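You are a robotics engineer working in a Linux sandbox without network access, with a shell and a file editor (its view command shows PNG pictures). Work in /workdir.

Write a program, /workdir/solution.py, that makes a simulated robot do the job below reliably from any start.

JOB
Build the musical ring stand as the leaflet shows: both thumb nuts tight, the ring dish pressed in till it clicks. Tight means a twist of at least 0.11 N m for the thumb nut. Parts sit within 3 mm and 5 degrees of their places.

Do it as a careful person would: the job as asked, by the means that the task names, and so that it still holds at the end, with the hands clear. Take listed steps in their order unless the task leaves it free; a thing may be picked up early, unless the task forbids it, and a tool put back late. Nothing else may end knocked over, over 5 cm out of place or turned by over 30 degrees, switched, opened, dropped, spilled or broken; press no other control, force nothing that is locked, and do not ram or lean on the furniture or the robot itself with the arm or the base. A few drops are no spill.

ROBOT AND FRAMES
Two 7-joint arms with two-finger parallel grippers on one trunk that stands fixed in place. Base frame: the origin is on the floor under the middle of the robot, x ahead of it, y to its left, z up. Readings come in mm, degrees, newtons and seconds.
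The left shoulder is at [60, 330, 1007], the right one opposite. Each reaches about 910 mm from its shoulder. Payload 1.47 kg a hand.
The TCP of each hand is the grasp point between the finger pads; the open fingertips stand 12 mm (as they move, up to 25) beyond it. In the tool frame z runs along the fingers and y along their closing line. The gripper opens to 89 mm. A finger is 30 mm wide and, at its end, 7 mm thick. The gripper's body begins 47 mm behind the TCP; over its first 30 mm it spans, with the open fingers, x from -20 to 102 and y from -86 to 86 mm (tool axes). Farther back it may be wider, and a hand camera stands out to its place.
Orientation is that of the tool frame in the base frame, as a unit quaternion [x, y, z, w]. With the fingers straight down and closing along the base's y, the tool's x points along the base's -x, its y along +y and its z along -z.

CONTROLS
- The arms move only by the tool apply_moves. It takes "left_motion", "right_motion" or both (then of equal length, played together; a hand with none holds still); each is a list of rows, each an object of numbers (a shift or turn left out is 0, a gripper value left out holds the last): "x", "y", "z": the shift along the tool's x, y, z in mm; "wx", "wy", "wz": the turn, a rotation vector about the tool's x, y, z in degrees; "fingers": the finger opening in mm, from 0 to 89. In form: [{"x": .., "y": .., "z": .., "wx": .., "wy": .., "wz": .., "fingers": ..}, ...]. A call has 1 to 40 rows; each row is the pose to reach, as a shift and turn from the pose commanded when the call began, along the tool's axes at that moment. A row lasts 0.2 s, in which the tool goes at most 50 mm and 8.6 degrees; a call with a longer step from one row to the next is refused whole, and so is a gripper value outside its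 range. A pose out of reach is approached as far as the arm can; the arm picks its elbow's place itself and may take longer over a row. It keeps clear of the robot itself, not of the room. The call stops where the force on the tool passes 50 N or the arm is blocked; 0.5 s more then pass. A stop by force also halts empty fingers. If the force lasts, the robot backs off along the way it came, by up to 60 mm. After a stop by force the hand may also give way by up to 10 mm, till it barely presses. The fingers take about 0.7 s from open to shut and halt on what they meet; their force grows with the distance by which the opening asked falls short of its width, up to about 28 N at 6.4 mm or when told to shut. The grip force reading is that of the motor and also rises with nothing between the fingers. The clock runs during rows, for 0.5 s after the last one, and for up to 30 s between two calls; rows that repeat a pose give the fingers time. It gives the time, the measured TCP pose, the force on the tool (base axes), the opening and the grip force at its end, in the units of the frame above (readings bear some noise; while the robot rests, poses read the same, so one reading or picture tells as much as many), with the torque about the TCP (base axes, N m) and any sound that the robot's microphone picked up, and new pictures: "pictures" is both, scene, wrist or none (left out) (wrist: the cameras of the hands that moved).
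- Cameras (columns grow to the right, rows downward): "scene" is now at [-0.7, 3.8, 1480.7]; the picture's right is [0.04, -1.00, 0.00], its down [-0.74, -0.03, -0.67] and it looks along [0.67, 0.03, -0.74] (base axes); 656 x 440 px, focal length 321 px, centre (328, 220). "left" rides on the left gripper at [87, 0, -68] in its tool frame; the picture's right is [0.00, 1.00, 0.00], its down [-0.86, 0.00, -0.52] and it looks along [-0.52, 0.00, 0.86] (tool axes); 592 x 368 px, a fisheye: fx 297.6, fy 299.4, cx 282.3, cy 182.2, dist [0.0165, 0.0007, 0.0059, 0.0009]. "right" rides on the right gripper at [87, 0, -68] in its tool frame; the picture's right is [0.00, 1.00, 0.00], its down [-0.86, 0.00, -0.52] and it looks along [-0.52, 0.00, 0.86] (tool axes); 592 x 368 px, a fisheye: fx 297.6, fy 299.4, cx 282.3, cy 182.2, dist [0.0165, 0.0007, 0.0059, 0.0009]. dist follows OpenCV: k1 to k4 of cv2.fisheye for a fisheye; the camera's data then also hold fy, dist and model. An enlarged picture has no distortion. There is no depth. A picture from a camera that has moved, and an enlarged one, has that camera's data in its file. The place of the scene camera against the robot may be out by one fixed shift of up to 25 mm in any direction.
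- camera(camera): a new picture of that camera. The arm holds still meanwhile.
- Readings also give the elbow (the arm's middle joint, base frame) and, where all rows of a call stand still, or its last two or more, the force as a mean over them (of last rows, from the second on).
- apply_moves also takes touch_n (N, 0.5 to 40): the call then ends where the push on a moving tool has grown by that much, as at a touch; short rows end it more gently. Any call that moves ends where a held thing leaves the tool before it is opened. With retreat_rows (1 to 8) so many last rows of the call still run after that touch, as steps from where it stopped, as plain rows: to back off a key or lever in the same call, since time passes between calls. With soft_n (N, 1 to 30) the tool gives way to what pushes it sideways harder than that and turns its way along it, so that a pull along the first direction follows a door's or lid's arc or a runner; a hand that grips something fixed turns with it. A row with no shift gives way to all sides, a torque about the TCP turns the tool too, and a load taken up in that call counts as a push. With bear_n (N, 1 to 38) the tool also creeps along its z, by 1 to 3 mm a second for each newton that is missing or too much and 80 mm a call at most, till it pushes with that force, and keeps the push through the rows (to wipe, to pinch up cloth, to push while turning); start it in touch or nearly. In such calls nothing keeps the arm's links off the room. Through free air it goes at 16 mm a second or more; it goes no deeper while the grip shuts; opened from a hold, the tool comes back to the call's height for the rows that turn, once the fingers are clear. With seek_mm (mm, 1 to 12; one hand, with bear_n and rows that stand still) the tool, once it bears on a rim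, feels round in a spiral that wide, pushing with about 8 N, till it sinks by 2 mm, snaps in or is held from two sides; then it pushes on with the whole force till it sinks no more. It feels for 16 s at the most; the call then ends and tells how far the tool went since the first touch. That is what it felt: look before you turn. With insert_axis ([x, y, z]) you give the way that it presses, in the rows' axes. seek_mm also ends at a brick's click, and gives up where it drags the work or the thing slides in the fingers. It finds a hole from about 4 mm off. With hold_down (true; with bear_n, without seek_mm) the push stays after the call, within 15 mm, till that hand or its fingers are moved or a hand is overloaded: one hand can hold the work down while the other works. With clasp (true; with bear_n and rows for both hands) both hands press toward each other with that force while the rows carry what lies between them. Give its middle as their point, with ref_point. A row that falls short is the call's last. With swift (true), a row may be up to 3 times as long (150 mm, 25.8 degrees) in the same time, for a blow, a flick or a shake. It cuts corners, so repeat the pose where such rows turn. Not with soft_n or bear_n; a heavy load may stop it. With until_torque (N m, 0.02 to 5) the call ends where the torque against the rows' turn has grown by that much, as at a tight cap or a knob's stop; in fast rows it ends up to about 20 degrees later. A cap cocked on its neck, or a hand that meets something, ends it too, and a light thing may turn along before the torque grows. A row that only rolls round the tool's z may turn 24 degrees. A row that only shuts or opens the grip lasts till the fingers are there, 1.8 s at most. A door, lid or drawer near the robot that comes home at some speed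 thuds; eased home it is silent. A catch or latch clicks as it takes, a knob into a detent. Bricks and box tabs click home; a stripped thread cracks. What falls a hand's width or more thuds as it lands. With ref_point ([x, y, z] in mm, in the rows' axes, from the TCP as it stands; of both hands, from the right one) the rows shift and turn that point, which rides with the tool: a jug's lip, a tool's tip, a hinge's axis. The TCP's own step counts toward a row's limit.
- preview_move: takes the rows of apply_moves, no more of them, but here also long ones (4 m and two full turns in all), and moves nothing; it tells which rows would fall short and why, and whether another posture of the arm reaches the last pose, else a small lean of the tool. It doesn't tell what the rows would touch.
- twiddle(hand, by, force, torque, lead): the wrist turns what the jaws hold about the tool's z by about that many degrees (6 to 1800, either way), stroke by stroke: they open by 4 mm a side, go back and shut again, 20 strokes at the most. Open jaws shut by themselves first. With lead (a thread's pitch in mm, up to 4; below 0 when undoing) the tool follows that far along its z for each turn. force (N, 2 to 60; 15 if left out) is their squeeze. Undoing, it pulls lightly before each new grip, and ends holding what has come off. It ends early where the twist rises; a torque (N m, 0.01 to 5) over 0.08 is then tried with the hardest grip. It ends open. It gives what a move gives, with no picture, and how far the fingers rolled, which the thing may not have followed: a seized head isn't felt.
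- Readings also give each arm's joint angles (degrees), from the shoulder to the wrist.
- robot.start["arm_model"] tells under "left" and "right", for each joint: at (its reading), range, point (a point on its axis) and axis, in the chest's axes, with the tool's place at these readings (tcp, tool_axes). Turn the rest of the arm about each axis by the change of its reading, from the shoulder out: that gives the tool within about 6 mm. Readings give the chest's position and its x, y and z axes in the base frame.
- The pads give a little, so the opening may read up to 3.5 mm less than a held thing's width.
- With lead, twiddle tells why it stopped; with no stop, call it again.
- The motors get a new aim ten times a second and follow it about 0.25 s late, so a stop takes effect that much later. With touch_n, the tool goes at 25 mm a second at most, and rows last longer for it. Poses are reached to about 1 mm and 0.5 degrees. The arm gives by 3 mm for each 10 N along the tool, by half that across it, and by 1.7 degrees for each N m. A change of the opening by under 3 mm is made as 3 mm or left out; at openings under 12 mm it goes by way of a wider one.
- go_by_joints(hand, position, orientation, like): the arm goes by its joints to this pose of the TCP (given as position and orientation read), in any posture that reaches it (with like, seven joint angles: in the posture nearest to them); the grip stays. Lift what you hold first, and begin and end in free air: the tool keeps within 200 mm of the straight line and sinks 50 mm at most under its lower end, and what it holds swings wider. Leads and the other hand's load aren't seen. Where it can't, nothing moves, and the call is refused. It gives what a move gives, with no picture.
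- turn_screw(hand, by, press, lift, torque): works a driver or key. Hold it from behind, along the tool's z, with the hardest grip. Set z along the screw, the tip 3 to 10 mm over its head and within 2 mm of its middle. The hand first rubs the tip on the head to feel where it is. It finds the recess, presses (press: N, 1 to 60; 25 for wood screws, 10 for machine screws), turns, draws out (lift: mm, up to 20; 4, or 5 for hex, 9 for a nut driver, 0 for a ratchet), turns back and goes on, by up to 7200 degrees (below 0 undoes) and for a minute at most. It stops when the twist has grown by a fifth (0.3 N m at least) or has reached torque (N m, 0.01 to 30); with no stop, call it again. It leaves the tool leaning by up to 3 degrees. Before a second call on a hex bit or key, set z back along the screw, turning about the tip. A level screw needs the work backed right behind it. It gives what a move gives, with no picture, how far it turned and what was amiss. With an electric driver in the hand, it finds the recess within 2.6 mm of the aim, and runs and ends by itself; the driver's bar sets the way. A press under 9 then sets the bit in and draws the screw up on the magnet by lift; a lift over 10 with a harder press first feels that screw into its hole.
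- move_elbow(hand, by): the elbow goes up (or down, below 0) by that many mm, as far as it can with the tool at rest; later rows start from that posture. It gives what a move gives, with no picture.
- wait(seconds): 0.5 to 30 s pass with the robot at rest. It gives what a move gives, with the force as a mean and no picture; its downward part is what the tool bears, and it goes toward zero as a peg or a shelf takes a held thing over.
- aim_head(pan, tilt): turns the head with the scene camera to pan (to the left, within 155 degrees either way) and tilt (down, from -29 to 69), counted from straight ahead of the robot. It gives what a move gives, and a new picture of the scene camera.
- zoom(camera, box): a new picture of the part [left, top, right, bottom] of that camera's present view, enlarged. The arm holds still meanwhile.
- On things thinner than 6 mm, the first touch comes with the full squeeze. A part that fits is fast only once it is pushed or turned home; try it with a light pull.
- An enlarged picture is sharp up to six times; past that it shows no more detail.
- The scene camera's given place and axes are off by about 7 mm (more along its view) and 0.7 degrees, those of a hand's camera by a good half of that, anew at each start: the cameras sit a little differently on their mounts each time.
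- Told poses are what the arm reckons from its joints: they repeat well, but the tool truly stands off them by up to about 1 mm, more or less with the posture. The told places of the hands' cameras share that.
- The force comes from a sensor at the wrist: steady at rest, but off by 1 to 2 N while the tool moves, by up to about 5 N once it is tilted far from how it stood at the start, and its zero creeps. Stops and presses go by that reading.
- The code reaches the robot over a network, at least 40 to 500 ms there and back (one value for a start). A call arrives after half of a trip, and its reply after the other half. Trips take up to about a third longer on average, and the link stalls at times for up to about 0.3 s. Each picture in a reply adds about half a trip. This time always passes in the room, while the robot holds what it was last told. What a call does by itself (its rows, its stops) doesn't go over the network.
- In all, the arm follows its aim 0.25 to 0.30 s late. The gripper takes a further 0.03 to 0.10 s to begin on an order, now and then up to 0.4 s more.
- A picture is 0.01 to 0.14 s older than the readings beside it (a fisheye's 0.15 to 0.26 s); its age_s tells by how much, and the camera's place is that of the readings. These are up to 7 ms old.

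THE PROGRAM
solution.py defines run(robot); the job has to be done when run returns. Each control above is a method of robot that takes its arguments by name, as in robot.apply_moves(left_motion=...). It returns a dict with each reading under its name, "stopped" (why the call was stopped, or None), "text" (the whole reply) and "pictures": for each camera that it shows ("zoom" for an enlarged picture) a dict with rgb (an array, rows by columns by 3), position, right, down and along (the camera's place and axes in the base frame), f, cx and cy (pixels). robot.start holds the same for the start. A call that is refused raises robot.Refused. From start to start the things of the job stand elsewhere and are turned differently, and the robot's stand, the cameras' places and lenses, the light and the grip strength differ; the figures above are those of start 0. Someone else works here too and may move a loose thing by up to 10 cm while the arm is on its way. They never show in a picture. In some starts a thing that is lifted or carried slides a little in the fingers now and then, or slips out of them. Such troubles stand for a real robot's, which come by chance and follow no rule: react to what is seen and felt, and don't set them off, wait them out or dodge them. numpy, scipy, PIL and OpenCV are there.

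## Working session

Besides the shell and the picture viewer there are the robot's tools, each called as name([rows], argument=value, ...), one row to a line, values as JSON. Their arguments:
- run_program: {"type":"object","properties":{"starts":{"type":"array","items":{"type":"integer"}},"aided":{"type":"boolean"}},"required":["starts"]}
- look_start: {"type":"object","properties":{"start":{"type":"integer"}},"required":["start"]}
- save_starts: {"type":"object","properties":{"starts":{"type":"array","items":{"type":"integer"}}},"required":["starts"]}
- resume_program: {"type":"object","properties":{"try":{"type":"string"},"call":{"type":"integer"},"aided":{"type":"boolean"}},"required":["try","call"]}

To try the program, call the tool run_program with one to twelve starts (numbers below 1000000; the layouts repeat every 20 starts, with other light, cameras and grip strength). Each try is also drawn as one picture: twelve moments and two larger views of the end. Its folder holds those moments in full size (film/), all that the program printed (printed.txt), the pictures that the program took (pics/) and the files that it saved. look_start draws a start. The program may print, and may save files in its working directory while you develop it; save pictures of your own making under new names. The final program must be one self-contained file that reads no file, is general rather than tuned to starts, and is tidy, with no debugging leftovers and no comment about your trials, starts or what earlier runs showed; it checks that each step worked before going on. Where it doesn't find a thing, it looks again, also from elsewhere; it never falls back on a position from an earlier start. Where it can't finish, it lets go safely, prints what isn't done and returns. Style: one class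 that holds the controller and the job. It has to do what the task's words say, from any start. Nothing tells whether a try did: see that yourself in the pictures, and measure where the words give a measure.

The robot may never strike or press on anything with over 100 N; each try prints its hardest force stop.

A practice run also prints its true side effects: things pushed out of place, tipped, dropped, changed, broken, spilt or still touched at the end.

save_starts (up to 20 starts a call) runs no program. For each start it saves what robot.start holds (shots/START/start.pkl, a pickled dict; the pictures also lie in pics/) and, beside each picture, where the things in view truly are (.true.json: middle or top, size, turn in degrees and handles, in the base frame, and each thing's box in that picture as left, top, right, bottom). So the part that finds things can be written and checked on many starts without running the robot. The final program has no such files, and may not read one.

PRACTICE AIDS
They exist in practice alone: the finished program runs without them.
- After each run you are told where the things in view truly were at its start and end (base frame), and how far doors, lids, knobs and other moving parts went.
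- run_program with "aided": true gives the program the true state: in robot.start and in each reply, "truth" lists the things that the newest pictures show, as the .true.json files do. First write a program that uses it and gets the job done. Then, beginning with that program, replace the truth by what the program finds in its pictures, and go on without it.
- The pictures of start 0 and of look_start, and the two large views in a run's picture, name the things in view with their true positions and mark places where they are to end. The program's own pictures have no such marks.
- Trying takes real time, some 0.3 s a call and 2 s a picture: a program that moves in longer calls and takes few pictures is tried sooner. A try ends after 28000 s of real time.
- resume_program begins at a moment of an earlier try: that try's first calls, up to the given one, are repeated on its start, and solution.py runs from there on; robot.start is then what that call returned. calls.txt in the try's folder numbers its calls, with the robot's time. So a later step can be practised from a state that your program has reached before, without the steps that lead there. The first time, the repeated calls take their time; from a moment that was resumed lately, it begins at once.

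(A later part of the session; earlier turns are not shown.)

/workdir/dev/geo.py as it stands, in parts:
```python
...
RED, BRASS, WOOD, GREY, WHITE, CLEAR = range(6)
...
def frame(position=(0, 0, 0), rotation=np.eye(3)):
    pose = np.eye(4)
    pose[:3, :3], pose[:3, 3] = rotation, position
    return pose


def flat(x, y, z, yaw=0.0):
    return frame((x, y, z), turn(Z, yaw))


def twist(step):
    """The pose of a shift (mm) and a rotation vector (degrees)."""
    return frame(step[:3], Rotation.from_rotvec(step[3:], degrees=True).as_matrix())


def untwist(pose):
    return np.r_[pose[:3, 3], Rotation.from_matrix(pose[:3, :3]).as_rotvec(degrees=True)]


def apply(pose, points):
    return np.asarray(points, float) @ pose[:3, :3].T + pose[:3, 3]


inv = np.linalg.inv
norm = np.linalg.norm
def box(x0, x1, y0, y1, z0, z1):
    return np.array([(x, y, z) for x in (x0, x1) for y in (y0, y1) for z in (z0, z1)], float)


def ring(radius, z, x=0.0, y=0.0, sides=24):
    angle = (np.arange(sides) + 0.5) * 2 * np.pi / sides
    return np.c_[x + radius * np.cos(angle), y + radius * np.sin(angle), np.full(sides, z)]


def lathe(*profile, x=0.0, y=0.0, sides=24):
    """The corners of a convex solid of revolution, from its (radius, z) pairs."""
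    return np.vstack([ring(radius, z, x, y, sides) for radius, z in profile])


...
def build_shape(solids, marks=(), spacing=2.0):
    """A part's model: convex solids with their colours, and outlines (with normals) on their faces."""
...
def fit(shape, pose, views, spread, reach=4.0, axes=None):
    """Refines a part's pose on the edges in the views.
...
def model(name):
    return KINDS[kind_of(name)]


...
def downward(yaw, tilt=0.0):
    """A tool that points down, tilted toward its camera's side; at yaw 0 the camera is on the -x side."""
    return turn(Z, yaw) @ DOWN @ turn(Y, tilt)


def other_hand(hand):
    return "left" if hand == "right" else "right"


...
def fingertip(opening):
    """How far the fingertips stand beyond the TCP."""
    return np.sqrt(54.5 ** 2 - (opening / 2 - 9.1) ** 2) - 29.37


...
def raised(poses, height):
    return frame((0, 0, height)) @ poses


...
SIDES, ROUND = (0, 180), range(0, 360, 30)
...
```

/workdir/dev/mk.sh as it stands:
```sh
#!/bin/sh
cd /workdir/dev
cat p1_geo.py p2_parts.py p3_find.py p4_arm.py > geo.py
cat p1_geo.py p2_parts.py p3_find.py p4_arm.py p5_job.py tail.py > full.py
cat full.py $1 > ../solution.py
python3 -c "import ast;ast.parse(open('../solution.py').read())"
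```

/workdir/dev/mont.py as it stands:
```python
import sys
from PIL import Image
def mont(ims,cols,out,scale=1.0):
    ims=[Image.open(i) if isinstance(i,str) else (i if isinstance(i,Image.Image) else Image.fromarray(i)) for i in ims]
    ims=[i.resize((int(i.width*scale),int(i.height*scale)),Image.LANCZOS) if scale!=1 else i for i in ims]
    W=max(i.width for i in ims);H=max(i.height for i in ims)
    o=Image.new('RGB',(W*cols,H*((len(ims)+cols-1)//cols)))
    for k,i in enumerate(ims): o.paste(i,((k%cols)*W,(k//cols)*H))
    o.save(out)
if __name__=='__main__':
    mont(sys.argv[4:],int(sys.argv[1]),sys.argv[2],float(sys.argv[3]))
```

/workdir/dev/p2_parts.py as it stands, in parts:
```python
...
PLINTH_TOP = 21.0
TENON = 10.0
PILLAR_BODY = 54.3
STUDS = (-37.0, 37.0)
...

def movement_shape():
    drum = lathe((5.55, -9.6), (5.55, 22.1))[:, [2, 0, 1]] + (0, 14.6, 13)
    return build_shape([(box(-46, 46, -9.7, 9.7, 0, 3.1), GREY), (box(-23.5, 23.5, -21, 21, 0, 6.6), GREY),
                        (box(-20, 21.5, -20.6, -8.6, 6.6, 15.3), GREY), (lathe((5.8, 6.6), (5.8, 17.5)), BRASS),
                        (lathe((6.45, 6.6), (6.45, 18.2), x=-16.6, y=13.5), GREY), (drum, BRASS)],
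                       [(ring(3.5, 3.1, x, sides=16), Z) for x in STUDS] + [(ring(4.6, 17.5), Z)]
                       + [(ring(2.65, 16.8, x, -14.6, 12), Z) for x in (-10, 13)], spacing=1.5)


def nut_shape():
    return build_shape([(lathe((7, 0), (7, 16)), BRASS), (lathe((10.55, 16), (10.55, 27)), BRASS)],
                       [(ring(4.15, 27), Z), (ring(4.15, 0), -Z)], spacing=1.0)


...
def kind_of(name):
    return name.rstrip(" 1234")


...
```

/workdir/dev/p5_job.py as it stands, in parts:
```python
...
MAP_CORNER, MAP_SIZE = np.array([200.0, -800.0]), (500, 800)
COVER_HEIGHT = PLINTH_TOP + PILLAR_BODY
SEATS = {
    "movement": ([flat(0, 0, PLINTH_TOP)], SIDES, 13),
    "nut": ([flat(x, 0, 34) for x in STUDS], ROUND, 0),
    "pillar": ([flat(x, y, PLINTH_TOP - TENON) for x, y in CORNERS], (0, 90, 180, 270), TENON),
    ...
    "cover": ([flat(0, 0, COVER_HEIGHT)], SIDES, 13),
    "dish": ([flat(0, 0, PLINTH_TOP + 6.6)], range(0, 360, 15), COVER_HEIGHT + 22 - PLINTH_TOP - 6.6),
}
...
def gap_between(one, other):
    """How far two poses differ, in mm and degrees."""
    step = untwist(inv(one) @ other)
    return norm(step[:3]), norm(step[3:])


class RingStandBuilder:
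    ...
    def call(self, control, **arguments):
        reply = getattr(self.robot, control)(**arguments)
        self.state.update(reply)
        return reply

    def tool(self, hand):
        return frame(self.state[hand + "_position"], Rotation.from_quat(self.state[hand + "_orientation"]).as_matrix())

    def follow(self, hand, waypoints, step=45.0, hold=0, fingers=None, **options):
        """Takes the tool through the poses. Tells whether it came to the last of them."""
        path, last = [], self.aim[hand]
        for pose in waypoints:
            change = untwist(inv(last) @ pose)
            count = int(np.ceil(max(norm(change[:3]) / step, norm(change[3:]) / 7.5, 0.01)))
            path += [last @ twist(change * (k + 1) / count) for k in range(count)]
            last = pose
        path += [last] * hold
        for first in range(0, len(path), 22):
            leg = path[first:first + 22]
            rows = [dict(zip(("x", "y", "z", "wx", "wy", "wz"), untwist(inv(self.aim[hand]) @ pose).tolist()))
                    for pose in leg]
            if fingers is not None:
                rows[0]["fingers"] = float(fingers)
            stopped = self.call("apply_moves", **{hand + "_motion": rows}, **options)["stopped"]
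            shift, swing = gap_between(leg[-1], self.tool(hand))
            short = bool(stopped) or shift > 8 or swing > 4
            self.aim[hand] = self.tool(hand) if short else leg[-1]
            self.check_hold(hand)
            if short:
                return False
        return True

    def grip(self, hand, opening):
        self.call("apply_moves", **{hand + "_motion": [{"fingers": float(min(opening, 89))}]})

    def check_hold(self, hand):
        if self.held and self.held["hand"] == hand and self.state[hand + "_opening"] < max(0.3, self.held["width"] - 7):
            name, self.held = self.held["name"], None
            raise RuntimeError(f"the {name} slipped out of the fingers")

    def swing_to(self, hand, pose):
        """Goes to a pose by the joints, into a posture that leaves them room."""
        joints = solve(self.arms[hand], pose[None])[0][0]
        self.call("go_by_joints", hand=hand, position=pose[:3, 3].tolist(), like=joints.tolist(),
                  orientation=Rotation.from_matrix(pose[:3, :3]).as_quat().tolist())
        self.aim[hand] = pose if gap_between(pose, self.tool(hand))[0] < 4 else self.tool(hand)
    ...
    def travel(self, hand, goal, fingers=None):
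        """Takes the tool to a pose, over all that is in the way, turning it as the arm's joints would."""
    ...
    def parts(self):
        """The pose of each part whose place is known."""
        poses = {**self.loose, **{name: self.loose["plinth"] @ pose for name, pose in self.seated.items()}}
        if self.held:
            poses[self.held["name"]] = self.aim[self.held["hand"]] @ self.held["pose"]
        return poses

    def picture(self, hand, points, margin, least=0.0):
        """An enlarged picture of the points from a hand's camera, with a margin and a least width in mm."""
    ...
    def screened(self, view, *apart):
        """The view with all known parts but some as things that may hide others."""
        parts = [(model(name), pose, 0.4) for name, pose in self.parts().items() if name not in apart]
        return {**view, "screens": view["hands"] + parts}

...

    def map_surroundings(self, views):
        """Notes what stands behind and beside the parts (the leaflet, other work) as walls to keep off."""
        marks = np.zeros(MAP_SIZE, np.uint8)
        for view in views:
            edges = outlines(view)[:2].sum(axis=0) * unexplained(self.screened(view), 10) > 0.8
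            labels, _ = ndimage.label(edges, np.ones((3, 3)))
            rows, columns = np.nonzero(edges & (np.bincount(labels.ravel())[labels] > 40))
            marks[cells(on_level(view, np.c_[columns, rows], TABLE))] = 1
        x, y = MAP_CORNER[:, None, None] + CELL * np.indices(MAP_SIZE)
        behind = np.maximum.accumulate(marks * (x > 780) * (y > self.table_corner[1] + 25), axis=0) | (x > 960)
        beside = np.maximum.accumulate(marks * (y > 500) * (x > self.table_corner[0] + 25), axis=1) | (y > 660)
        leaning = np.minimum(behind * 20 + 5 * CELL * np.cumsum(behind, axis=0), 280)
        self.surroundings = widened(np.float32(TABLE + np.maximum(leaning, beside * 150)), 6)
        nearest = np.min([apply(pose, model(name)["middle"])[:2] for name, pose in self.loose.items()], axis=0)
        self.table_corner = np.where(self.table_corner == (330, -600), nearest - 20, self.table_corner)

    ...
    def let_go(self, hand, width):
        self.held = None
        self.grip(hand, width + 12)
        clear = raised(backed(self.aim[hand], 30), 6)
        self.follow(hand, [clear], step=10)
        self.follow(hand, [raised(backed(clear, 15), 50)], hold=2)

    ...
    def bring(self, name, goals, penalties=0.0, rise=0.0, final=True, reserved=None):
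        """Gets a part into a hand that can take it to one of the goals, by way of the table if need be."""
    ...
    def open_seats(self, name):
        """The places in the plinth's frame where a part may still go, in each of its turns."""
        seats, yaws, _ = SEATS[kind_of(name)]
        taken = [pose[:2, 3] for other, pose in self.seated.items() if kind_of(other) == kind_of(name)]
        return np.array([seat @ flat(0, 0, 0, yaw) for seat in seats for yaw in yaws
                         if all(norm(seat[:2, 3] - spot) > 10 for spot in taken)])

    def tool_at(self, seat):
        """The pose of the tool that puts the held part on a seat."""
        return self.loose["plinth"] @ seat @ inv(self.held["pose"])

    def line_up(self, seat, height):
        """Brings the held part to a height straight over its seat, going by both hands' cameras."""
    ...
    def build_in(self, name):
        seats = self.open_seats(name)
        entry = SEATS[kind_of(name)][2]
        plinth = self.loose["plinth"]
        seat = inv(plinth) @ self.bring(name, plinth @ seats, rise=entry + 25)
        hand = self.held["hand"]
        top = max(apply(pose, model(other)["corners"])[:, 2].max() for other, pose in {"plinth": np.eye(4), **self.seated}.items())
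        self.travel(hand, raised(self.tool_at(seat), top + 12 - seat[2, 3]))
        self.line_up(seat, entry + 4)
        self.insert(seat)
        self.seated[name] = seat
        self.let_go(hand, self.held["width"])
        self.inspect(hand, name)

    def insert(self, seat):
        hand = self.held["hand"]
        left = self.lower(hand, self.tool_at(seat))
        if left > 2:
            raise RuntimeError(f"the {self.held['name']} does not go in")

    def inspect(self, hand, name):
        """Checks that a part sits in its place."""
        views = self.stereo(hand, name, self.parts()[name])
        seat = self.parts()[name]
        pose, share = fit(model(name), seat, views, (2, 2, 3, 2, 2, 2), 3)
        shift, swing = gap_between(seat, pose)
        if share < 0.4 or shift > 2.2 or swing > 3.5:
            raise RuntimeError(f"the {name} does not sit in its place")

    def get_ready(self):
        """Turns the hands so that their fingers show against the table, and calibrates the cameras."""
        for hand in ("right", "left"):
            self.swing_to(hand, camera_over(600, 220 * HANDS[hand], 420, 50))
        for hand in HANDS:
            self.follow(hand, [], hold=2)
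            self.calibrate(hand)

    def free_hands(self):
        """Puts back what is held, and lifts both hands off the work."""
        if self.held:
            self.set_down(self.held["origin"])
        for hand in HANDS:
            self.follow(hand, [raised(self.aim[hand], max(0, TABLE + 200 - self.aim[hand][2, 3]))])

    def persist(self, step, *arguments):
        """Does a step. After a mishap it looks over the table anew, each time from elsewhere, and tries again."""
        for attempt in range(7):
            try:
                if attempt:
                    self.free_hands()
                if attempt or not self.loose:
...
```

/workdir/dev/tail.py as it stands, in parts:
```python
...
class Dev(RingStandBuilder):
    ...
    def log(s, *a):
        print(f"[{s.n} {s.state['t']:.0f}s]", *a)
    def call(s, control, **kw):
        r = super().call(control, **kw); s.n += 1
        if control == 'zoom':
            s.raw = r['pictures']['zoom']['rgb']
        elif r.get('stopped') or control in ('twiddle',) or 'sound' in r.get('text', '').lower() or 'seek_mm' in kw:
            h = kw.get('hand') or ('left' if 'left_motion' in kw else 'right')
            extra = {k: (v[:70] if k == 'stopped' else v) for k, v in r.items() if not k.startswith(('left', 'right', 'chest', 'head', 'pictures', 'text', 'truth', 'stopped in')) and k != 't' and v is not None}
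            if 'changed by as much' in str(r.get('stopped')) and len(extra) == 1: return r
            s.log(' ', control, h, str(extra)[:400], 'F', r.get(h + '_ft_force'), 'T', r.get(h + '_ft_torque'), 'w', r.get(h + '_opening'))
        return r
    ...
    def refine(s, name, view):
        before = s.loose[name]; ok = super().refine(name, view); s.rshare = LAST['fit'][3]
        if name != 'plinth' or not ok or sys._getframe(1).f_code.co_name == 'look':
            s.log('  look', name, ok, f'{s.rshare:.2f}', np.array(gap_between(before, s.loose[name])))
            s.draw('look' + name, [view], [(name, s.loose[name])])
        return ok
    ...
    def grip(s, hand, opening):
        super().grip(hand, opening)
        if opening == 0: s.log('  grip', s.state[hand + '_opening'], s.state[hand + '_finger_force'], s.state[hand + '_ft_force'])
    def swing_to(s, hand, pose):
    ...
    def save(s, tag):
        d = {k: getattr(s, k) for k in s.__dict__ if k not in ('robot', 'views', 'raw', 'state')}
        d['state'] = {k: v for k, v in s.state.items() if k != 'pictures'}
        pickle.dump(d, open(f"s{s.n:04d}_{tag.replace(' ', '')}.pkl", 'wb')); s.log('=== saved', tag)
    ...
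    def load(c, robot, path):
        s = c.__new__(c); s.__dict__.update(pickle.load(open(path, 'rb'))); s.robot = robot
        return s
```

View /tmp/m.png

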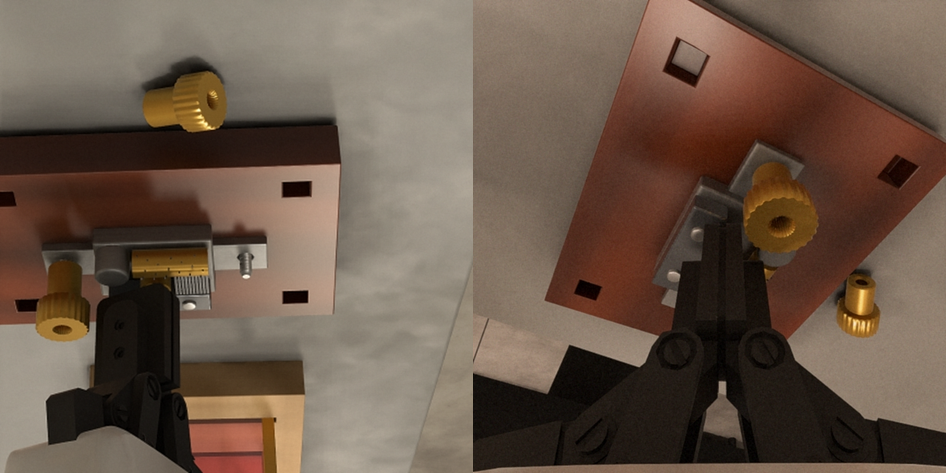

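```bash
cd /workdir/dev && cat > x2.py <<'E'
def run(robot):
    b=Dev.load(robot,'/workdir/runs/012_start1/s0179_nutover.pkl'); h=b.held['hand']
    def rep(t):
        g=b.tool_at(b.seat); R=b.tool(h); b.log(t,'dz %.2f'%(R[2,3]-g[2,3]),(R[:2,3]-g[:2,3]),'yaw %.1f'%np.degrees(np.arctan2(R[1,0],R[0,0])),'F',b.state[h+'_ft_force'],'T',b.state[h+'_ft_torque'],'w',b.state[h+'_opening'],'J7',b.state[h+'_joint angles'][6])
    try:
        b.follow(h,[raised(b.tool_at(b.seat),-9)],step=1,touch_n=3,hold=1); rep('touch')
        for k in range(3):
            r=b.call('twiddle',hand=h,by=720,force=15,torque=0.06,lead=1.25); rep('tw')
            print([l for l in r['text'].split('\n') if not l.startswith(('left_','right_','chest','head','t:'))])
            b.aim[h]=b.tool(h); held=b.held; b.held=None; v=b.picture(other_hand(h),apply(b.loose['plinth'],model('plinth')['corners']),8); b.held=held
            p,_=fit(model('plinth'),b.loose['plinth'],[b.screened(v,'plinth')],(3,3,.5,0,0,3),4)
            q,sh=fit(model('nut'),p@b.seat@flat(0,0,-6-1.5*k),[b.screened(v,'nut 1')],(.2,.2,3,0,0,0),3); print('plinth',untwist(inv(b.loose['plinth'])@p),'nut',(inv(p)@q)[:3,3],sh)
        b.save('tw')
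    except Exception: traceback.print_exc(file=sys.stdout)
E
sh mk.sh x2.py
```

```text
(no output)
```

resume_program(try="012_start1", call=179)

```text
start 1: the program ran to its end; ended at 664 s after 7 calls; force stops 0; side effects: none; picture: runs/014_start1/film.png
truly, at the start (base frame, mm): wooden plinth middle [524.0, 102.0, 757.0], turned 166.0 degrees; music movement middle [488.0, -180.0, 749.0], turned -155.0 degrees; pillar middle [645.0, -36.0, 803.0], turned -93.0 degrees; pillar middle [643.0, -82.0, 803.0], turned -93.0 degrees; pillar middle [640.0, -128.0, 803.0], turned -93.0 degrees; pillar middle [638.0, -174.0, 803.0], turned -93.0 degrees; long pane middle [454.0, 373.0, 774.0], turned -87.0 degrees; long pane middle [498.0, 375.0, 774.0], turned -87.0 degrees; short pane middle [480.0, 287.0, 774.0], turned 3.0 degrees; short pane middle [482.0, 247.0, 774.0], turned 3.0 degrees; wooden cover middle [704.0, 373.0, 751.0], turned -21.0 degrees; thumb nut middle [493.0, -12.0, 750.0], turned 32.0 degrees; thumb nut middle [538.0, -99.0, 750.0], turned -77.0 degrees; ring dish middle [717.0, 58.0, 773.0], turned -74.0 degrees; pane holder middle [478.0, 329.0, 749.0], turned -87.0 degrees
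truly, at the end (base frame, mm): wooden plinth middle [471.0, 90.0, 757.0], turned 173.0 degrees; music movement middle [471.0, 90.0, 770.0], turned 173.0 degrees; pillar middle [645.0, -36.0, 803.0], turned -93.0 degrees; pillar middle [643.0, -82.0, 803.0], turned -93.0 degrees; pillar middle [640.0, -128.0, 803.0], turned -93.0 degrees; pillar middle [638.0, -174.0, 803.0], turned -93.0 degrees; long pane middle [454.0, 373.0, 774.0], turned -87.0 degrees; long pane middle [498.0, 375.0, 774.0], turned -87.0 degrees; short pane middle [480.0, 287.0, 774.0], turned 3.0 degrees; short pane middle [482.0, 247.0, 774.0], turned 3.0 degrees; wooden cover middle [704.0, 373.0, 751.0], turned -21.0 degrees; thumb nut middle [493.0, -12.0, 750.0], turned 32.0 degrees; thumb nut middle [507.0, 85.0, 779.0], turned 98.0 degrees; ring dish middle [717.0, 58.0, 773.0], turned -74.0 degrees; pane holder middle [478.0, 329.0, 749.0], turned -87.0 degrees; pillar holder middle [639.0, -146.0, 757.0], turned -93.0 degrees
[180 528s] touch dz -3.52 [-0.19  0.39] yaw 30.7 F [0.1, -0.2, 0.4] T [0.06, 0.04, 0.02] w 21.3 J7 66.8
[181 568s]   twiddle left {'fingers rolled': 720.0, 'strokes': 5} F [0.2, -0.3, 0.3] T [0.04, 0.03, 0.0] w 32.5
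[181 568s] tw dz -4.82 [-0.69  2.09] yaw -149.5 F [0.2, -0.3, 0.3] T [0.04, 0.03, 0.0] w 32.5 J7 -103.6
['fingers rolled: 720.0', 'strokes: 5']
plinth [-0.04  4.58  0.07  0.    0.   -4.14] nut [36.93 -0.   28.84] 0.9487179487179487
[183 616s]   twiddle left {'fingers rolled': 720.0, 'strokes': 5} F [-0.2, -0.2, 0.0] T [0.02, -0.03, 0.0] w 32.5
[183 616s] tw dz -5.72 [-2.49  3.09] yaw -149.6 F [-0.2, -0.2, 0.0] T [0.02, -0.03, 0.0] w 32.5 J7 -104.9
['fingers rolled: 720.0', 'strokes: 5']
plinth [ 0.53  3.23  0.1   0.    0.   -1.52] nut [36.97 -0.01 24.56] 0.2535211267605634
[185 664s]   twiddle left {'fingers rolled': 720.0, 'strokes': 5} F [-0.1, -0.4, 0.1] T [0.06, -0.01, 0.0] w 31.9
[185 664s] tw dz -6.12 [-3.09  5.39] yaw -149.7 F [-0.1, -0.4, 0.1] T [0.06, -0.01, 0.0] w 31.9 J7 -105.7
['fingers rolled: 720.0', 'strokes: 5']
plinth [1.96 1.11 0.07 0.   0.   2.61] nut [37.01 -0.   25.23] 0.4888888888888889
[186 664s] === saved tw
```

```bash
cd /workdir/dev && cat > x2.py <<'E'
def run(robot):
    b=Dev.load(robot,'/workdir/runs/012_start1/s0179_nutover.pkl'); h=b.held['hand']; inhand=b.held['pose']
    def rep(t):
        g=b.loose['plinth']@b.seat@inv(inhand); R=b.tool(h); b.log(t,'dz %.2f'%(R[2,3]-g[2,3]),(R[:2,3]-g[:2,3]),'yaw %.1f'%np.degrees(np.arctan2(R[1,0],R[0,0])),'F',b.state[h+'_ft_force'],'Tz',b.state[h+'_ft_torque'][2],'w',b.state[h+'_opening'],'J7',b.state[h+'_joint angles'][6])
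    def roll(by,step,**kw):
        n=int(np.ceil(abs(by)/step)); r=b.call('apply_moves',**{h+'_motion':[{'wz':by*(i+1)/n} for i in range(n)]+[{'wz':by}]*2},**kw); b.aim[h]=b.tool(h); return r
    try:
        b.follow(h,[raised(b.tool_at(b.seat),-9)],step=1,touch_n=3,hold=1); rep('touch')
        z=30.5; b.held=None
        for k in range(14):
            y0=b.tool(h); r=roll(170 if k==0 else 240,15,bear_n=5,until_torque=0.12); rep('turned')
            if r['stopped']: break
            b.grip(h,31); roll(-240,24)
            v=b.picture(h,apply(b.loose['plinth'],model('plinth')['corners']),8)
            p0=b.loose['plinth']; b.refine('plinth',v); p=b.loose['plinth']
            q,sh=fit(model('nut'),p@flat(*b.seat[:2,3],z-0.7),[b.screened(v,'nut 1')],(.2,.2,2,0,0,0),2); z=(inv(p)@q)[2,3]; print('   plinth',untwist(inv(p0)@p)[[0,1,5]],'nut',(inv(p)@q)[:3,3],round(sh,2))
            a=b.aim[h]; goal=frame(q[:3,3]+(0,0,17.8+fingertip(21.1)),downward(np.degrees(np.arctan2(-a[1,0],-a[0,0]))))
            b.follow(h,[goal],hold=2); b.grip(h,0)
        b.save('tw')
        for k in range(8):
            r=roll(6,2,bear_n=10); rep('more')
    except Exception: traceback.print_exc(file=sys.stdout)
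E
sed -i "s/if opening == 0: s.log/if opening == 0 and sys._getframe(1).f_code.co_name == 'take': s.log/" tail.py
sh mk.sh x2.py
```

```text
(no output)
```

resume_program(try="012_start1", call=179)

```text
start 1: the program ran to its end; ended at 644 s after 64 calls; force stops 0; side effects: mb works is still touched; mb nut1 is still touched; picture: runs/015_start1/film.png
truly, at the start (base frame, mm): wooden plinth middle [524.0, 102.0, 757.0], turned 166.0 degrees; music movement middle [488.0, -180.0, 749.0], turned -155.0 degrees; pillar middle [645.0, -36.0, 803.0], turned -93.0 degrees; pillar middle [643.0, -82.0, 803.0], turned -93.0 degrees; pillar middle [640.0, -128.0, 803.0], turned -93.0 degrees; pillar middle [638.0, -174.0, 803.0], turned -93.0 degrees; long pane middle [454.0, 373.0, 774.0], turned -87.0 degrees; long pane middle [498.0, 375.0, 774.0], turned -87.0 degrees; short pane middle [480.0, 287.0, 774.0], turned 3.0 degrees; short pane middle [482.0, 247.0, 774.0], turned 3.0 degrees; wooden cover middle [704.0, 373.0, 751.0], turned -21.0 degrees; thumb nut middle [493.0, -12.0, 750.0], turned 32.0 degrees; thumb nut middle [538.0, -99.0, 750.0], turned -77.0 degrees; ring dish middle [717.0, 58.0, 773.0], turned -74.0 degrees; pane holder middle [478.0, 329.0, 749.0], turned -87.0 degrees
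truly, at the end (base frame, mm): wooden plinth middle [472.0, 79.0, 757.0], turned 180.0 degrees; music movement middle [473.0, 79.0, 770.0], turned 179.0 degrees; pillar middle [645.0, -36.0, 803.0], turned -93.0 degrees; pillar middle [643.0, -82.0, 803.0], turned -93.0 degrees; pillar middle [640.0, -128.0, 803.0], turned -93.0 degrees; pillar middle [638.0, -174.0, 803.0], turned -93.0 degrees; long pane middle [454.0, 373.0, 774.0], turned -87.0 degrees; long pane middle [498.0, 375.0, 774.0], turned -87.0 degrees; short pane middle [480.0, 287.0, 774.0], turned 3.0 degrees; short pane middle [482.0, 247.0, 774.0], turned 3.0 degrees; wooden cover middle [704.0, 373.0, 751.0], turned -21.0 degrees; thumb nut middle [493.0, -12.0, 750.0], turned 32.0 degrees; thumb nut middle [509.0, 79.0, 778.0], turned 40.0 degrees; ring dish middle [717.0, 58.0, 773.0], turned -74.0 degrees; pane holder middle [478.0, 329.0, 749.0], turned -87.0 degrees; pillar holder middle [639.0, -146.0, 757.0], turned -93.0 degrees
[180 528s] touch dz -3.52 [0.01 0.29] yaw 30.7 F [0.0, -0.1, 0.4] Tz 0.01 w 21.3 J7 66.8
[181 532s] turned dz -3.82 [-0.99 -0.51] yaw -139.3 F [-2.9, -0.7, 4.2] Tz 0.02 w 21.3 J7 -90.1
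   plinth [-0.21  0.38 -0.07] nut [37.03 -0.04 29.69] 0.58
[187 543s] turned dz -7.17 [-0.98 -0.84] yaw -139.3 F [0.2, 0.0, 3.7] Tz 0.02 w 19.9 J7 -92.5
   plinth [-0.22 -0.3  -0.29] nut [37.01 -0.06 29.17] 0.62
[193 554s] turned dz -7.68 [-0.66 -0.15] yaw -139.1 F [-2.0, 1.9, 6.3] Tz 0.01 w 21.3 J7 -94.0
   plinth [-0.16 -0.19  0.04] nut [37.01 -0.06 28.59] 0.63
[199 565s] turned dz -8.51 [0.2  0.52] yaw -139.0 F [-1.6, 2.6, 6.7] Tz 0.01 w 21.3 J7 -95.0
   plinth [-0.06  0.21  0.06] nut [37.03 -0.06 28.01] 0.66
[205 577s] turned dz -9.12 [-0.74 -0.64] yaw -139.7 F [-3.8, -0.1, 6.0] Tz 0.02 w 19.9 J7 -96.3
   plinth [-0.13 -0.28  0.02] nut [37.04 -0.04 27.51] 0.6
[211 588s] turned dz -9.36 [-0.42 -0.07] yaw -139.1 F [-2.5, 1.2, 6.1] Tz 0.01 w 21.3 J7 -96.4
   plinth [-0.03  0.14  0.  ] nut [37.09 -0.04 26.91] 0.63
[217 599s] turned dz -9.54 [ 0.02 -0.01] yaw -139.1 F [-1.4, 1.0, 4.1] Tz 0.01 w 21.3 J7 -96.9
   plinth [ 0.22 -0.16 -0.01] nut [37.06 -0.04 26.4 ] 0.63
[223 611s] turned dz -10.32 [-0.3   0.25] yaw -139.1 F [-1.6, 1.1, 3.7] Tz 0.03 w 19.9 J7 -97.1
   plinth [-0.    0.27  0.06] nut [37.04 -0.04 25.9 ] 0.63
[229 622s] turned dz -10.22 [-0.6  -0.46] yaw -139.3 F [-1.8, 0.6, 4.3] Tz 0.01 w 21.3 J7 -96.9
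   plinth [-0.28  0.22  0.08] nut [37.01 -0.05 25.34] 0.59
[235 631s]   apply_moves left {'stopped': 'stopped in row 7 (left hand): the torque grew by the amount asked; the'} F [-0.4, -0.9, 0.1] T [0.01, 0.0, 0.04] w 20.3
[235 631s] turned dz -11.69 [-0.71 -0.52] yaw 20.6 F [-0.4, -0.9, 0.1] Tz 0.04 w 20.3 J7 51.3
[235 631s] === saved tw
[236 632s] more dz -11.69 [ 0.39 -0.32] yaw 14.9 F [-5.5, 2.0, 9.8] Tz 0.15 w 20.3 J7 45.9
[237 634s] more dz -11.99 [ 0.79 -0.22] yaw 8.8 F [-4.5, 1.9, 11.1] Tz 0.16 w 20.7 J7 40.0
[238 636s] more dz -12.79 [ 1.29 -0.32] yaw 2.8 F [-3.7, 1.1, 11.2] Tz 0.12 w 21.3 J7 34.7
[239 637s] more dz -13.29 [ 1.89 -0.32] yaw -3.0 F [-0.9, 0.1, 7.9] Tz 0.22 w 21.3 J7 28.9
[240 639s] more dz -12.89 [ 2.59 -0.52] yaw -8.8 F [-0.7, 1.7, 11.3] Tz 0.15 w 21.3 J7 23.4
[241 641s] more dz -12.79 [ 3.29 -1.12] yaw -15.2 F [-0.4, -0.1, 10.6] Tz 0.13 w 21.3 J7 17.7
[242 642s] more dz -12.79 [ 3.69 -1.62] yaw -21.4 F [2.0, -1.8, 7.6] Tz 0.02 w 20.3 J7 11.6
[243 644s] more dz -12.89 [ 3.69 -2.22] yaw -27.1 F [0.9, -1.6, 9.9] Tz 0.15 w 19.6 J7 6.7
```

```bash
cd /workdir && python3 - <<'E'
import json
seen=set()
for s in (0,1,2):
  for c in ('scene','left','right'):
    for t in json.load(open(f'shots/{s}/pics/000_{c}.true.json'))['things']:
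        if t['name'] not in seen: seen.add(t['name']); print({k:v for k,v in t.items() if k!='box'})
E
python3 dev/mont.py 3 /tmp/m.png 0.8 $(ls runs/015_start1/pics/*zoom.png | sed -n '1p;5p;9p'); ls runs/015_start1/film
```

```text
{'name': 'wooden plinth', 'centre': [706.0, 92.0, 757.0], 'size': [150.0, 120.0, 34.0], 'yaw': 171.0, 'tilt': 0, 'foot_top_z': [740.0, 774.0]}
{'name': 'music movement', 'centre': [592.0, -237.0, 749.0], 'size': [92.0, 42.0, 19.0], 'yaw': -149.0, 'tilt': 0, 'foot_top_z': [740.0, 759.0]}
{'name': 'pillar', 'centre': [720.0, -35.0, 803.0], 'size': [17.0, 17.0, 77.0], 'yaw': -80.0, 'tilt': 0, 'foot_top_z': [764.0, 841.0]}
{'name': 'long pane', 'centre': [552.0, 390.0, 774.0], 'size': [105.0, 4.0, 54.0], 'yaw': -84.0, 'tilt': 0, 'foot_top_z': [747.0, 801.0]}
{'name': 'short pane', 'centre': [583.0, 306.0, 774.0], 'size': [75.0, 4.0, 54.0], 'yaw': 6.0, 'tilt': 0, 'foot_top_z': [747.0, 801.0]}
{'name': 'wooden cover', 'centre': [742.0, 300.0, 751.0], 'size': [146.0, 116.0, 22.0], 'yaw': -79.0, 'tilt': 0, 'foot_top_z': [740.0, 762.0]}
{'name': 'thumb nut', 'centre': [568.0, 158.0, 750.0], 'size': [21.0, 21.0, 27.0], 'yaw': 3.0, 'tilt': 77, 'foot_top_z': [736.0, 763.0]}
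{'name': 'ring dish', 'centre': [716.0, -313.0, 773.0], 'size': [55.0, 55.0, 120.0], 'yaw': -139.0, 'tilt': 121, 'foot_top_z': [711.0, 835.0]}
{'name': 'pane holder', 'centre': [579.0, 348.0, 749.0], 'size': [220.0, 105.0, 18.0], 'yaw': -84.0, 'tilt': 0, 'foot_top_z': [740.0, 758.0]}
{'name': 'pillar holder', 'centre': [750.0, -236.0, 757.0], 'size': [270.0, 60.0, 34.0], 'yaw': -83.0, 'tilt': 0, 'foot_top_z': [740.0, 774.0]}
00_523s.png
01_523s.png
02_554s.png
03_554s.png
04_554s.png
05_584s.png
06_584s.png
07_615s.png
08_615s.png
09_615s.png
10_644s.png
11_644s.png
```

View /tmp/m.png

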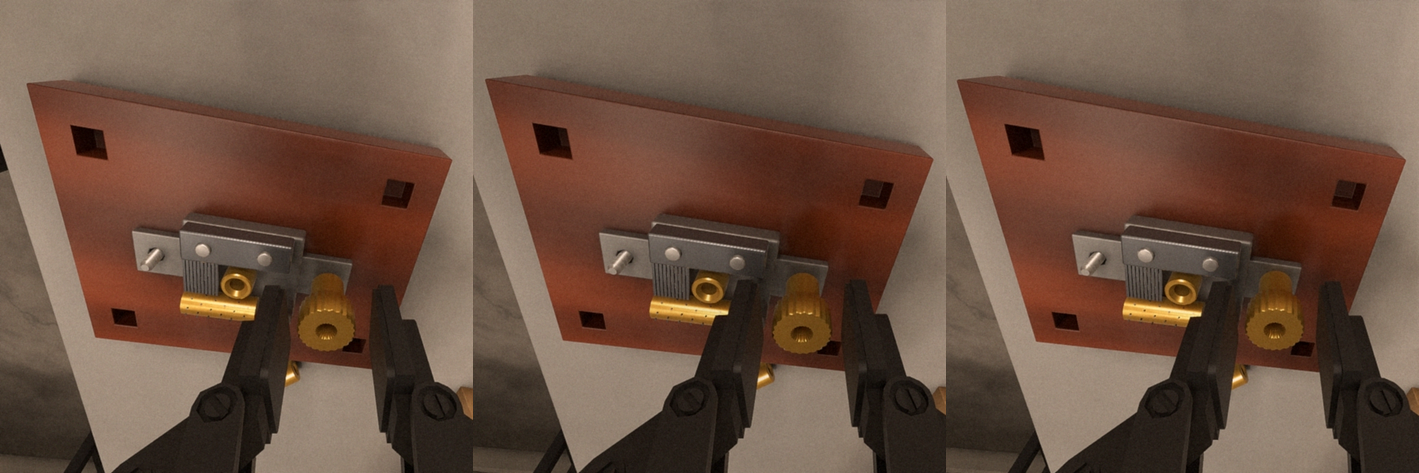

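```bash
cd /workdir/dev && head -2 ../runs/015_start1/calls.txt; tail -10 ../runs/015_start1/calls.txt | tr '\n' ';'; cat > x2.py <<'E'
def run(robot):
    b=Dev.load(robot,'/workdir/runs/015_start1/s0235_tw.pkl'); h='left'; o='right'
    def rep(t):
        R=b.tool(h); b.log(t,R[:3,3],'yaw %.1f'%np.degrees(np.arctan2(R[1,0],R[0,0])),'F',b.state[h+'_ft_force'],'T',b.state[h+'_ft_torque'],'w',b.state[h+'_opening'],b.state[h+'_finger_force'])
    def roll(by,step,**kw):
        n=int(np.ceil(abs(by)/step)); r=b.call('apply_moves',**{h+'_motion':[{'wz':by*(i+1)/n} for i in range(n)]+[{'wz':by}]*2},**kw); return r
    try:
        N=b.loose['plinth']@flat(37,0,30)
        R=downward(-90,55); b.travel(o,frame(N[:3,3]+(0,-170,80),R))
        b.picture(o,apply(N,box(-30,30,-5,5,-10,30)),5); rep('start')
        b.grip(h,31); b.follow(h,[raised(b.aim[h],1.5)],hold=2); b.grip(h,0); rep('regrip')
        b.picture(o,apply(N,box(-30,30,-5,5,-10,30)),5)
        for k in range(12):
            r=roll(4,2,bear_n=7); rep('more')
        b.picture(o,apply(N,box(-30,30,-5,5,-10,30)),5)
    except Exception: traceback.print_exc(file=sys.stdout)
E
sh mk.sh x2.py
```

```text
1 2.8 s go_by_joints
2 7.2 s go_by_joints
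234 628.9 s apply_moves;235 630.8 s apply_moves;236 632.5 s apply_moves;237 634.1 s apply_moves;238 635.7 s apply_moves;239 637.3 s apply_moves;240 639.0 s apply_moves;241 640.6 s apply_moves;242 642.3 s apply_moves;243 643.9 s apply_moves;
```

resume_program(try="015_start1", call=235)

```text
start 1: the program ran to its end; ended at 662 s after 20 calls; force stops 0; side effects: mb nut1 is still touched; picture: runs/016_start1/film.png
truly, at the start (base frame, mm): wooden plinth middle [524.0, 102.0, 757.0], turned 166.0 degrees; music movement middle [488.0, -180.0, 749.0], turned -155.0 degrees; pillar middle [645.0, -36.0, 803.0], turned -93.0 degrees; pillar middle [643.0, -82.0, 803.0], turned -93.0 degrees; pillar middle [640.0, -128.0, 803.0], turned -93.0 degrees; pillar middle [638.0, -174.0, 803.0], turned -93.0 degrees; long pane middle [454.0, 373.0, 774.0], turned -87.0 degrees; long pane middle [498.0, 375.0, 774.0], turned -87.0 degrees; short pane middle [480.0, 287.0, 774.0], turned 3.0 degrees; short pane middle [482.0, 247.0, 774.0], turned 3.0 degrees; wooden cover middle [704.0, 373.0, 751.0], turned -21.0 degrees; thumb nut middle [493.0, -12.0, 750.0], turned 32.0 degrees; thumb nut middle [538.0, -99.0, 750.0], turned -77.0 degrees; ring dish middle [717.0, 58.0, 773.0], turned -74.0 degrees; pane holder middle [478.0, 329.0, 749.0], turned -87.0 degrees
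truly, at the end (base frame, mm): wooden plinth middle [472.0, 79.0, 757.0], turned 180.0 degrees; music movement middle [472.0, 79.0, 770.0], turned 179.0 degrees; pillar middle [645.0, -36.0, 803.0], turned -93.0 degrees; pillar middle [643.0, -82.0, 803.0], turned -93.0 degrees; pillar middle [640.0, -128.0, 803.0], turned -93.0 degrees; pillar middle [638.0, -174.0, 803.0], turned -93.0 degrees; long pane middle [454.0, 373.0, 774.0], turned -87.0 degrees; long pane middle [498.0, 375.0, 774.0], turned -87.0 degrees; short pane middle [480.0, 287.0, 774.0], turned 3.0 degrees; short pane middle [482.0, 247.0, 774.0], turned 3.0 degrees; wooden cover middle [704.0, 373.0, 751.0], turned -21.0 degrees; thumb nut middle [493.0, -12.0, 750.0], turned 32.0 degrees; thumb nut middle [509.0, 79.0, 778.0], turned 37.0 degrees; ring dish middle [717.0, 58.0, 773.0], turned -74.0 degrees; pillar holder middle [639.0, -146.0, 757.0], turned -93.0 degrees; pane holder middle [478.0, 329.0, 749.0], turned -87.0 degrees
[238 641s] start [508.6  79.2 806.2] yaw 20.6 F [-0.9, -0.6, 0.1] T [0.08, 0.01, 0.05] w 20.3 28.0
[241 644s] regrip [508.6  79.3 807.4] yaw 20.7 F [-0.1, -0.4, 0.0] T [0.05, -0.04, 0.03] w 20.3 28.0
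[243 646s] more [508.7  79.  807.3] yaw 16.7 F [-4.8, 1.8, 7.7] T [0.08, 0.05, 0.13] w 20.3 28.1
[244 648s] more [509.   78.9 807.3] yaw 12.9 F [-2.0, -0.4, 5.0] T [0.13, 0.07, 0.25] w 20.3 28.1
[245 649s] more [509.1  78.8 807.1] yaw 8.7 F [-3.1, -0.3, 6.2] T [0.05, 0.07, 0.18] w 20.7 27.8
[246 650s] more [509.4  78.8 806.9] yaw 4.8 F [-2.2, 0.2, 6.5] T [0.04, 0.03, 0.18] w 20.7 28.0
[247 652s] more [509.7  78.7 806.5] yaw 0.7 F [-2.4, 0.8, 8.1] T [0.06, 0.07, 0.13] w 21.3 27.6
[248 653s] more [509.9  78.6 806.2] yaw -3.3 F [-2.4, 0.6, 8.3] T [0.06, 0.07, 0.1] w 21.3 27.8
[249 655s] more [510.2  78.5 806. ] yaw -7.3 F [-2.6, 1.0, 8.2] T [0.06, 0.06, 0.09] w 21.3 27.5
[250 656s] more [510.5  78.4 805.8] yaw -11.6 F [-2.2, 0.7, 8.0] T [0.12, 0.02, 0.08] w 21.3 28.1
[251 658s] more [510.6  78.3 805.5] yaw -15.6 F [0.5, -1.0, 6.6] T [0.08, -0.05, -0.02] w 21.3 27.7
[252 659s] more [510.6  78.2 805.3] yaw -19.3 F [-0.3, -1.0, 5.5] T [0.08, -0.03, 0.0] w 20.7 27.5
[253 660s] more [510.5  78.1 805.1] yaw -23.5 F [0.6, -0.5, 7.2] T [-0.06, 0.1, -0.06] w 20.3 28.0
[254 662s] more [510.8  77.9 805. ] yaw -27.7 F [0.4, -0.8, 6.7] T [0.01, -0.01, -0.02] w 19.9 27.6
```

```bash
cd /workdir; python3 dev/mont.py 3 /tmp/m.png 0.8 runs/016_start1/pics/*zoom.png
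```

```text
(no output)
```

View /tmp/m.png

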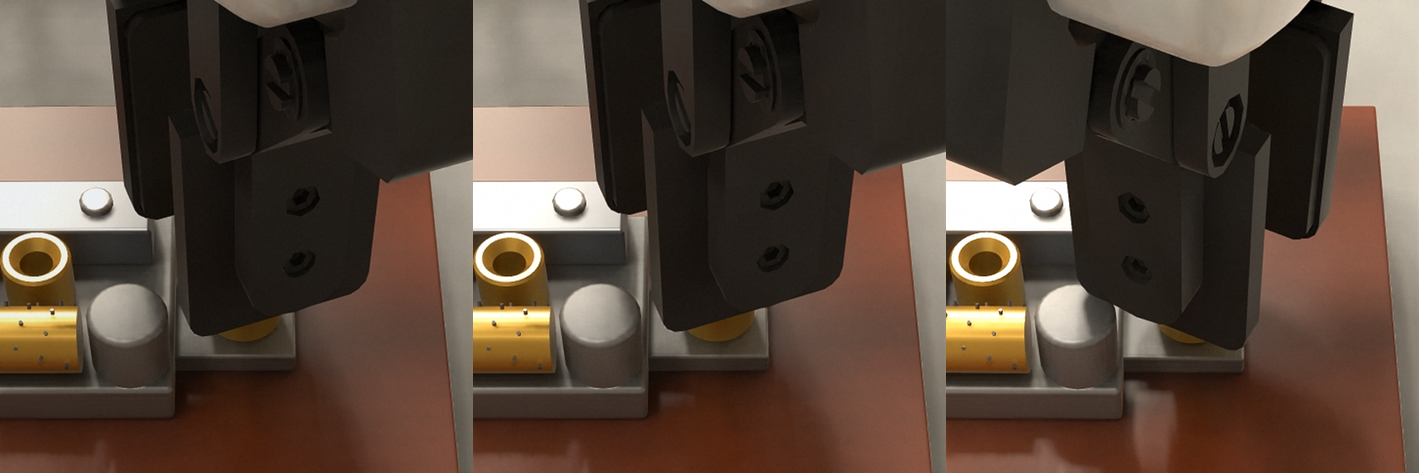

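```bash
cd /workdir/dev
python3 - <<'E'
s=open('p2_parts.py').read()
a=s.index("def movement_shape"); b=s.index("def nut_shape")
s=s[:a]+'''def movement_shape():
    drum = lathe((5.55, -9.6), (5.55, 22.1))[:, [2, 0, 1]] + (0, 14.6, 13.8)
    return build_shape([(box(-46, 46, -9.7, 9.7, 0, EAR), GREY), (box(-23.5, 23.5, -21, 21, 0, 7.4), GREY),
                        (box(-20, 21.5, -20.6, -8.6, 7.4, 16.1), GREY), (lathe((5.8, 7.4), (5.8, 18.3)), BRASS),
                        (lathe((6.45, 7.4), (6.45, 19), x=-16.6, y=13.5), GREY), (drum, BRASS)],
                       [(ring(3.5, EAR, x, sides=16), Z) for x in STUDS] + [(ring(4.6, 18.3), Z)]
                       + [(ring(2.65, 17.6, x, -14.6, 12), Z) for x in (-10, 13)], spacing=1.5)


'''+s[b:]
s=s.replace("TENON = 10.0\n","EAR = 4.0\nTENON = 10.0\n").replace("(lathe((10.55, 16), (10.55, 27)), BRASS)","(lathe((10.4, 16), (10.4, 27)), BRASS)")
open('p2_parts.py','w').write(s)

s=open('p5_job.py').read()
a=s.index("    def follow("); b=s.index("    def check_hold")
s=s[:a]+'''    def follow(self, hand, waypoints, step=45.0, hold=0, fingers=None, **options):
        """Takes the tool through the poses. Tells whether it came to the last of them."""
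        path, last = [], self.aim[hand]
        for pose in waypoints:
            change = untwist(inv(last) @ pose)
            count = int(np.ceil(max(norm(change[:3]) / step, norm(change[3:]) / 7.5, 0.01)))
            path += [last @ twist(change * (k + 1) / count) for k in range(count)]
            last = pose
        path += [last] * hold
        for first in range(0, len(path), 22):
            leg = path[first:first + 22]
            rows = [dict(zip(("x", "y", "z", "wx", "wy", "wz"), untwist(inv(self.aim[hand]) @ pose).tolist()))
                    for pose in leg]
            if fingers is not None:
                rows[0]["fingers"] = float(fingers)
            if not self.play(hand, rows, leg[-1], **options):
                return False
        return True

    def play(self, hand, rows, goal, **options):
        """Plays rows that end at the goal, and keeps track of the tool. Tells whether it came there."""
        stopped = self.call("apply_moves", **{hand + "_motion": rows}, **options)["stopped"]
        shift, swing = gap_between(goal, self.tool(hand))
        arrived = not stopped and shift < 8 and swing < 4
        self.aim[hand] = goal if arrived else self.tool(hand)
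        self.check_hold(hand)
        return arrived

    def roll(self, hand, angle, step=20.0, **options):
        angles = np.linspace(0, angle, int(abs(angle) / step) + 2)[1:].tolist()
        rows = [{"wz": so_far} for so_far in angles + angles[-1:]]
        return self.play(hand, rows, self.aim[hand] @ flat(0, 0, 0, angle), **options)

    def grip(self, hand, opening):
        self.call("apply_moves", **{hand + "_motion": [{"fingers": float(min(opening, 89))}]})

'''+s[b:]
s=s.replace('''    "nut": ([flat(x, 0, 34) for x in STUDS], ROUND, 0),''','''    "nut": ([flat(x, 0, PLINTH_TOP + EAR + THREAD) for x in STUDS], ROUND, 4),''')
s=s.replace("PLINTH_TOP + 6.6)], range(0, 360, 15), COVER_HEIGHT + 22 - PLINTH_TOP - 6.6)","PLINTH_TOP + 7.4)], range(0, 360, 15), COVER_HEIGHT + 22 - PLINTH_TOP - 7.4)")
s=s.replace("COVER_HEIGHT = PLINTH_TOP + PILLAR_BODY\n","COVER_HEIGHT = PLINTH_TOP + PILLAR_BODY\nTHREAD = 5.2\nTWIST = 0.16\n")
s=s.replace('''        self.seated[name] = seat
        self.let_go(hand, self.held["width"])
        self.inspect(hand, name)
''','''        self.seated[name] = seat
        width, self.held = self.held["width"], None
        if kind_of(name) == "nut":
            self.screw_down(hand, name)
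        self.let_go(hand, width)
        self.inspect(hand, name)

    def regrip_nut(self, hand, name):
        """Opens the fingers, winds the wrist back, measures the nut and takes it again. Gives the idle twist."""
        arm = self.arms[hand]
        self.grip(hand, 31)
        self.roll(hand, -135 - self.state[hand + "_joint angles"][6] * (arm["axis"][6] @ arm["tool"][:3, 2]))
        view = self.picture(hand, apply(self.loose["plinth"], model("plinth")["corners"]), 8)
        if not self.refine("plinth", view):
            raise RuntimeError("the plinth is not where it was")
        pose, share = fit(model(name), self.parts()[name], [self.screened(view, name)], (0, 0, 2, 0, 0, 0), 2)
        if share < 0.3:
            raise RuntimeError(f"the {name} is not on its stud")
        self.seated[name] = inv(self.loose["plinth"]) @ pose
        yaw = np.degrees(np.arctan2(*-self.aim[hand][1::-1, 0]))
        self.follow(hand, [frame(apply(pose, (0, 0, 19 + fingertip(21))), downward(yaw))], hold=3)
        idle = self.state[hand + "_ft_torque"][2]
        self.grip(hand, 0)
        return idle

    def screw_down(self, hand, name):
        """Runs a nut down its stud and tightens it, pressing all the while so that the plinth can't turn along."""
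        for _ in range(24):
            idle = self.regrip_nut(hand, name)
            self.follow(hand, [raised(self.aim[hand], -1.7)])
            if not self.roll(hand, 270, 15, until_torque=0.09) and self.seated[name][2, 3] < PLINTH_TOP + EAR + 1.6:
                if self.tighten(hand, self.regrip_nut(hand, name)):
                    return
        raise RuntimeError(f"the {name} does not get tight")

    def tighten(self, hand, idle):
        """Turns the gripped nut by small steps. Tells whether it took the twist that makes it tight."""
        self.follow(hand, [raised(self.aim[hand], -2.3)], hold=1)
        peak = 0.0
        for _ in range(30):
            self.roll(hand, 2)
            now = self.state[hand + "_ft_torque"][2] - idle
            peak = max(peak, now)
            if now >= TWIST or now < peak - 0.03 > 0.1:
                return True
        return False
''')
open('p5_job.py','w').write(s)
s=open('tail.py').read()
s=s.replace("    def map_surroundings","""    def regrip_nut(s, hand, name):
        r = super().regrip_nut(hand, name); print(f" z{s.seated[name][2, 3]:.1f}", end=''); return r
    def roll(s, hand, angle, *a, **k):
        r = super().roll(hand, angle, *a, **k)
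        if angle == 2: print(f" T{s.state[hand + '_ft_torque'][2]:.2f}/F{s.state[hand + '_ft_force'][2]:.0f}", end='')
        return r
    def map_surroundings""",1)
s=s.replace("if 'changed by as much' in str(r.get('stopped')) and len(extra) == 1: return r","if ('changed by as much' in str(r.get('stopped')) or 'torque grew' in str(r.get('stopped'))) and len(extra) == 1: return r")
s=s.replace("s.log('  grip', s.state[hand + '_opening'], s.state[hand + '_finger_force'], s.state[hand + '_ft_force'])","s.log('  grip', s.state[hand + '_opening'], s.state[hand + '_finger_force'], s.state[hand + '_ft_force'], untwist(inv(sys._getframe(1).f_locals['tool']) @ s.tool(hand))[:3])")
open('tail.py','w').write(s)
open('x2.py','w').write('''def run(robot):
    b=Dev.load(robot,'/workdir/runs/012_start1/s0088_movement.pkl')
    try:
        for n in ('nut 1','nut 2'): b.persist(b.build_in,n); b.save(n)
        name='pillar 1'; seats=b.open_seats(name); plinth=b.loose['plinth']
        seat=inv(plinth)@b.persist(lambda: b.bring(name,plinth@seats,rise=35))
        hand=b.held['hand']
        b.travel(hand,raised(b.tool_at(seat),50)); b.line_up(seat,14); b.seat=seat; b.save('pillarover')
    except Exception: traceback.print_exc(file=sys.stdout)
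''')
E
sh mk.sh x2.py
```

```text
(no output)
```

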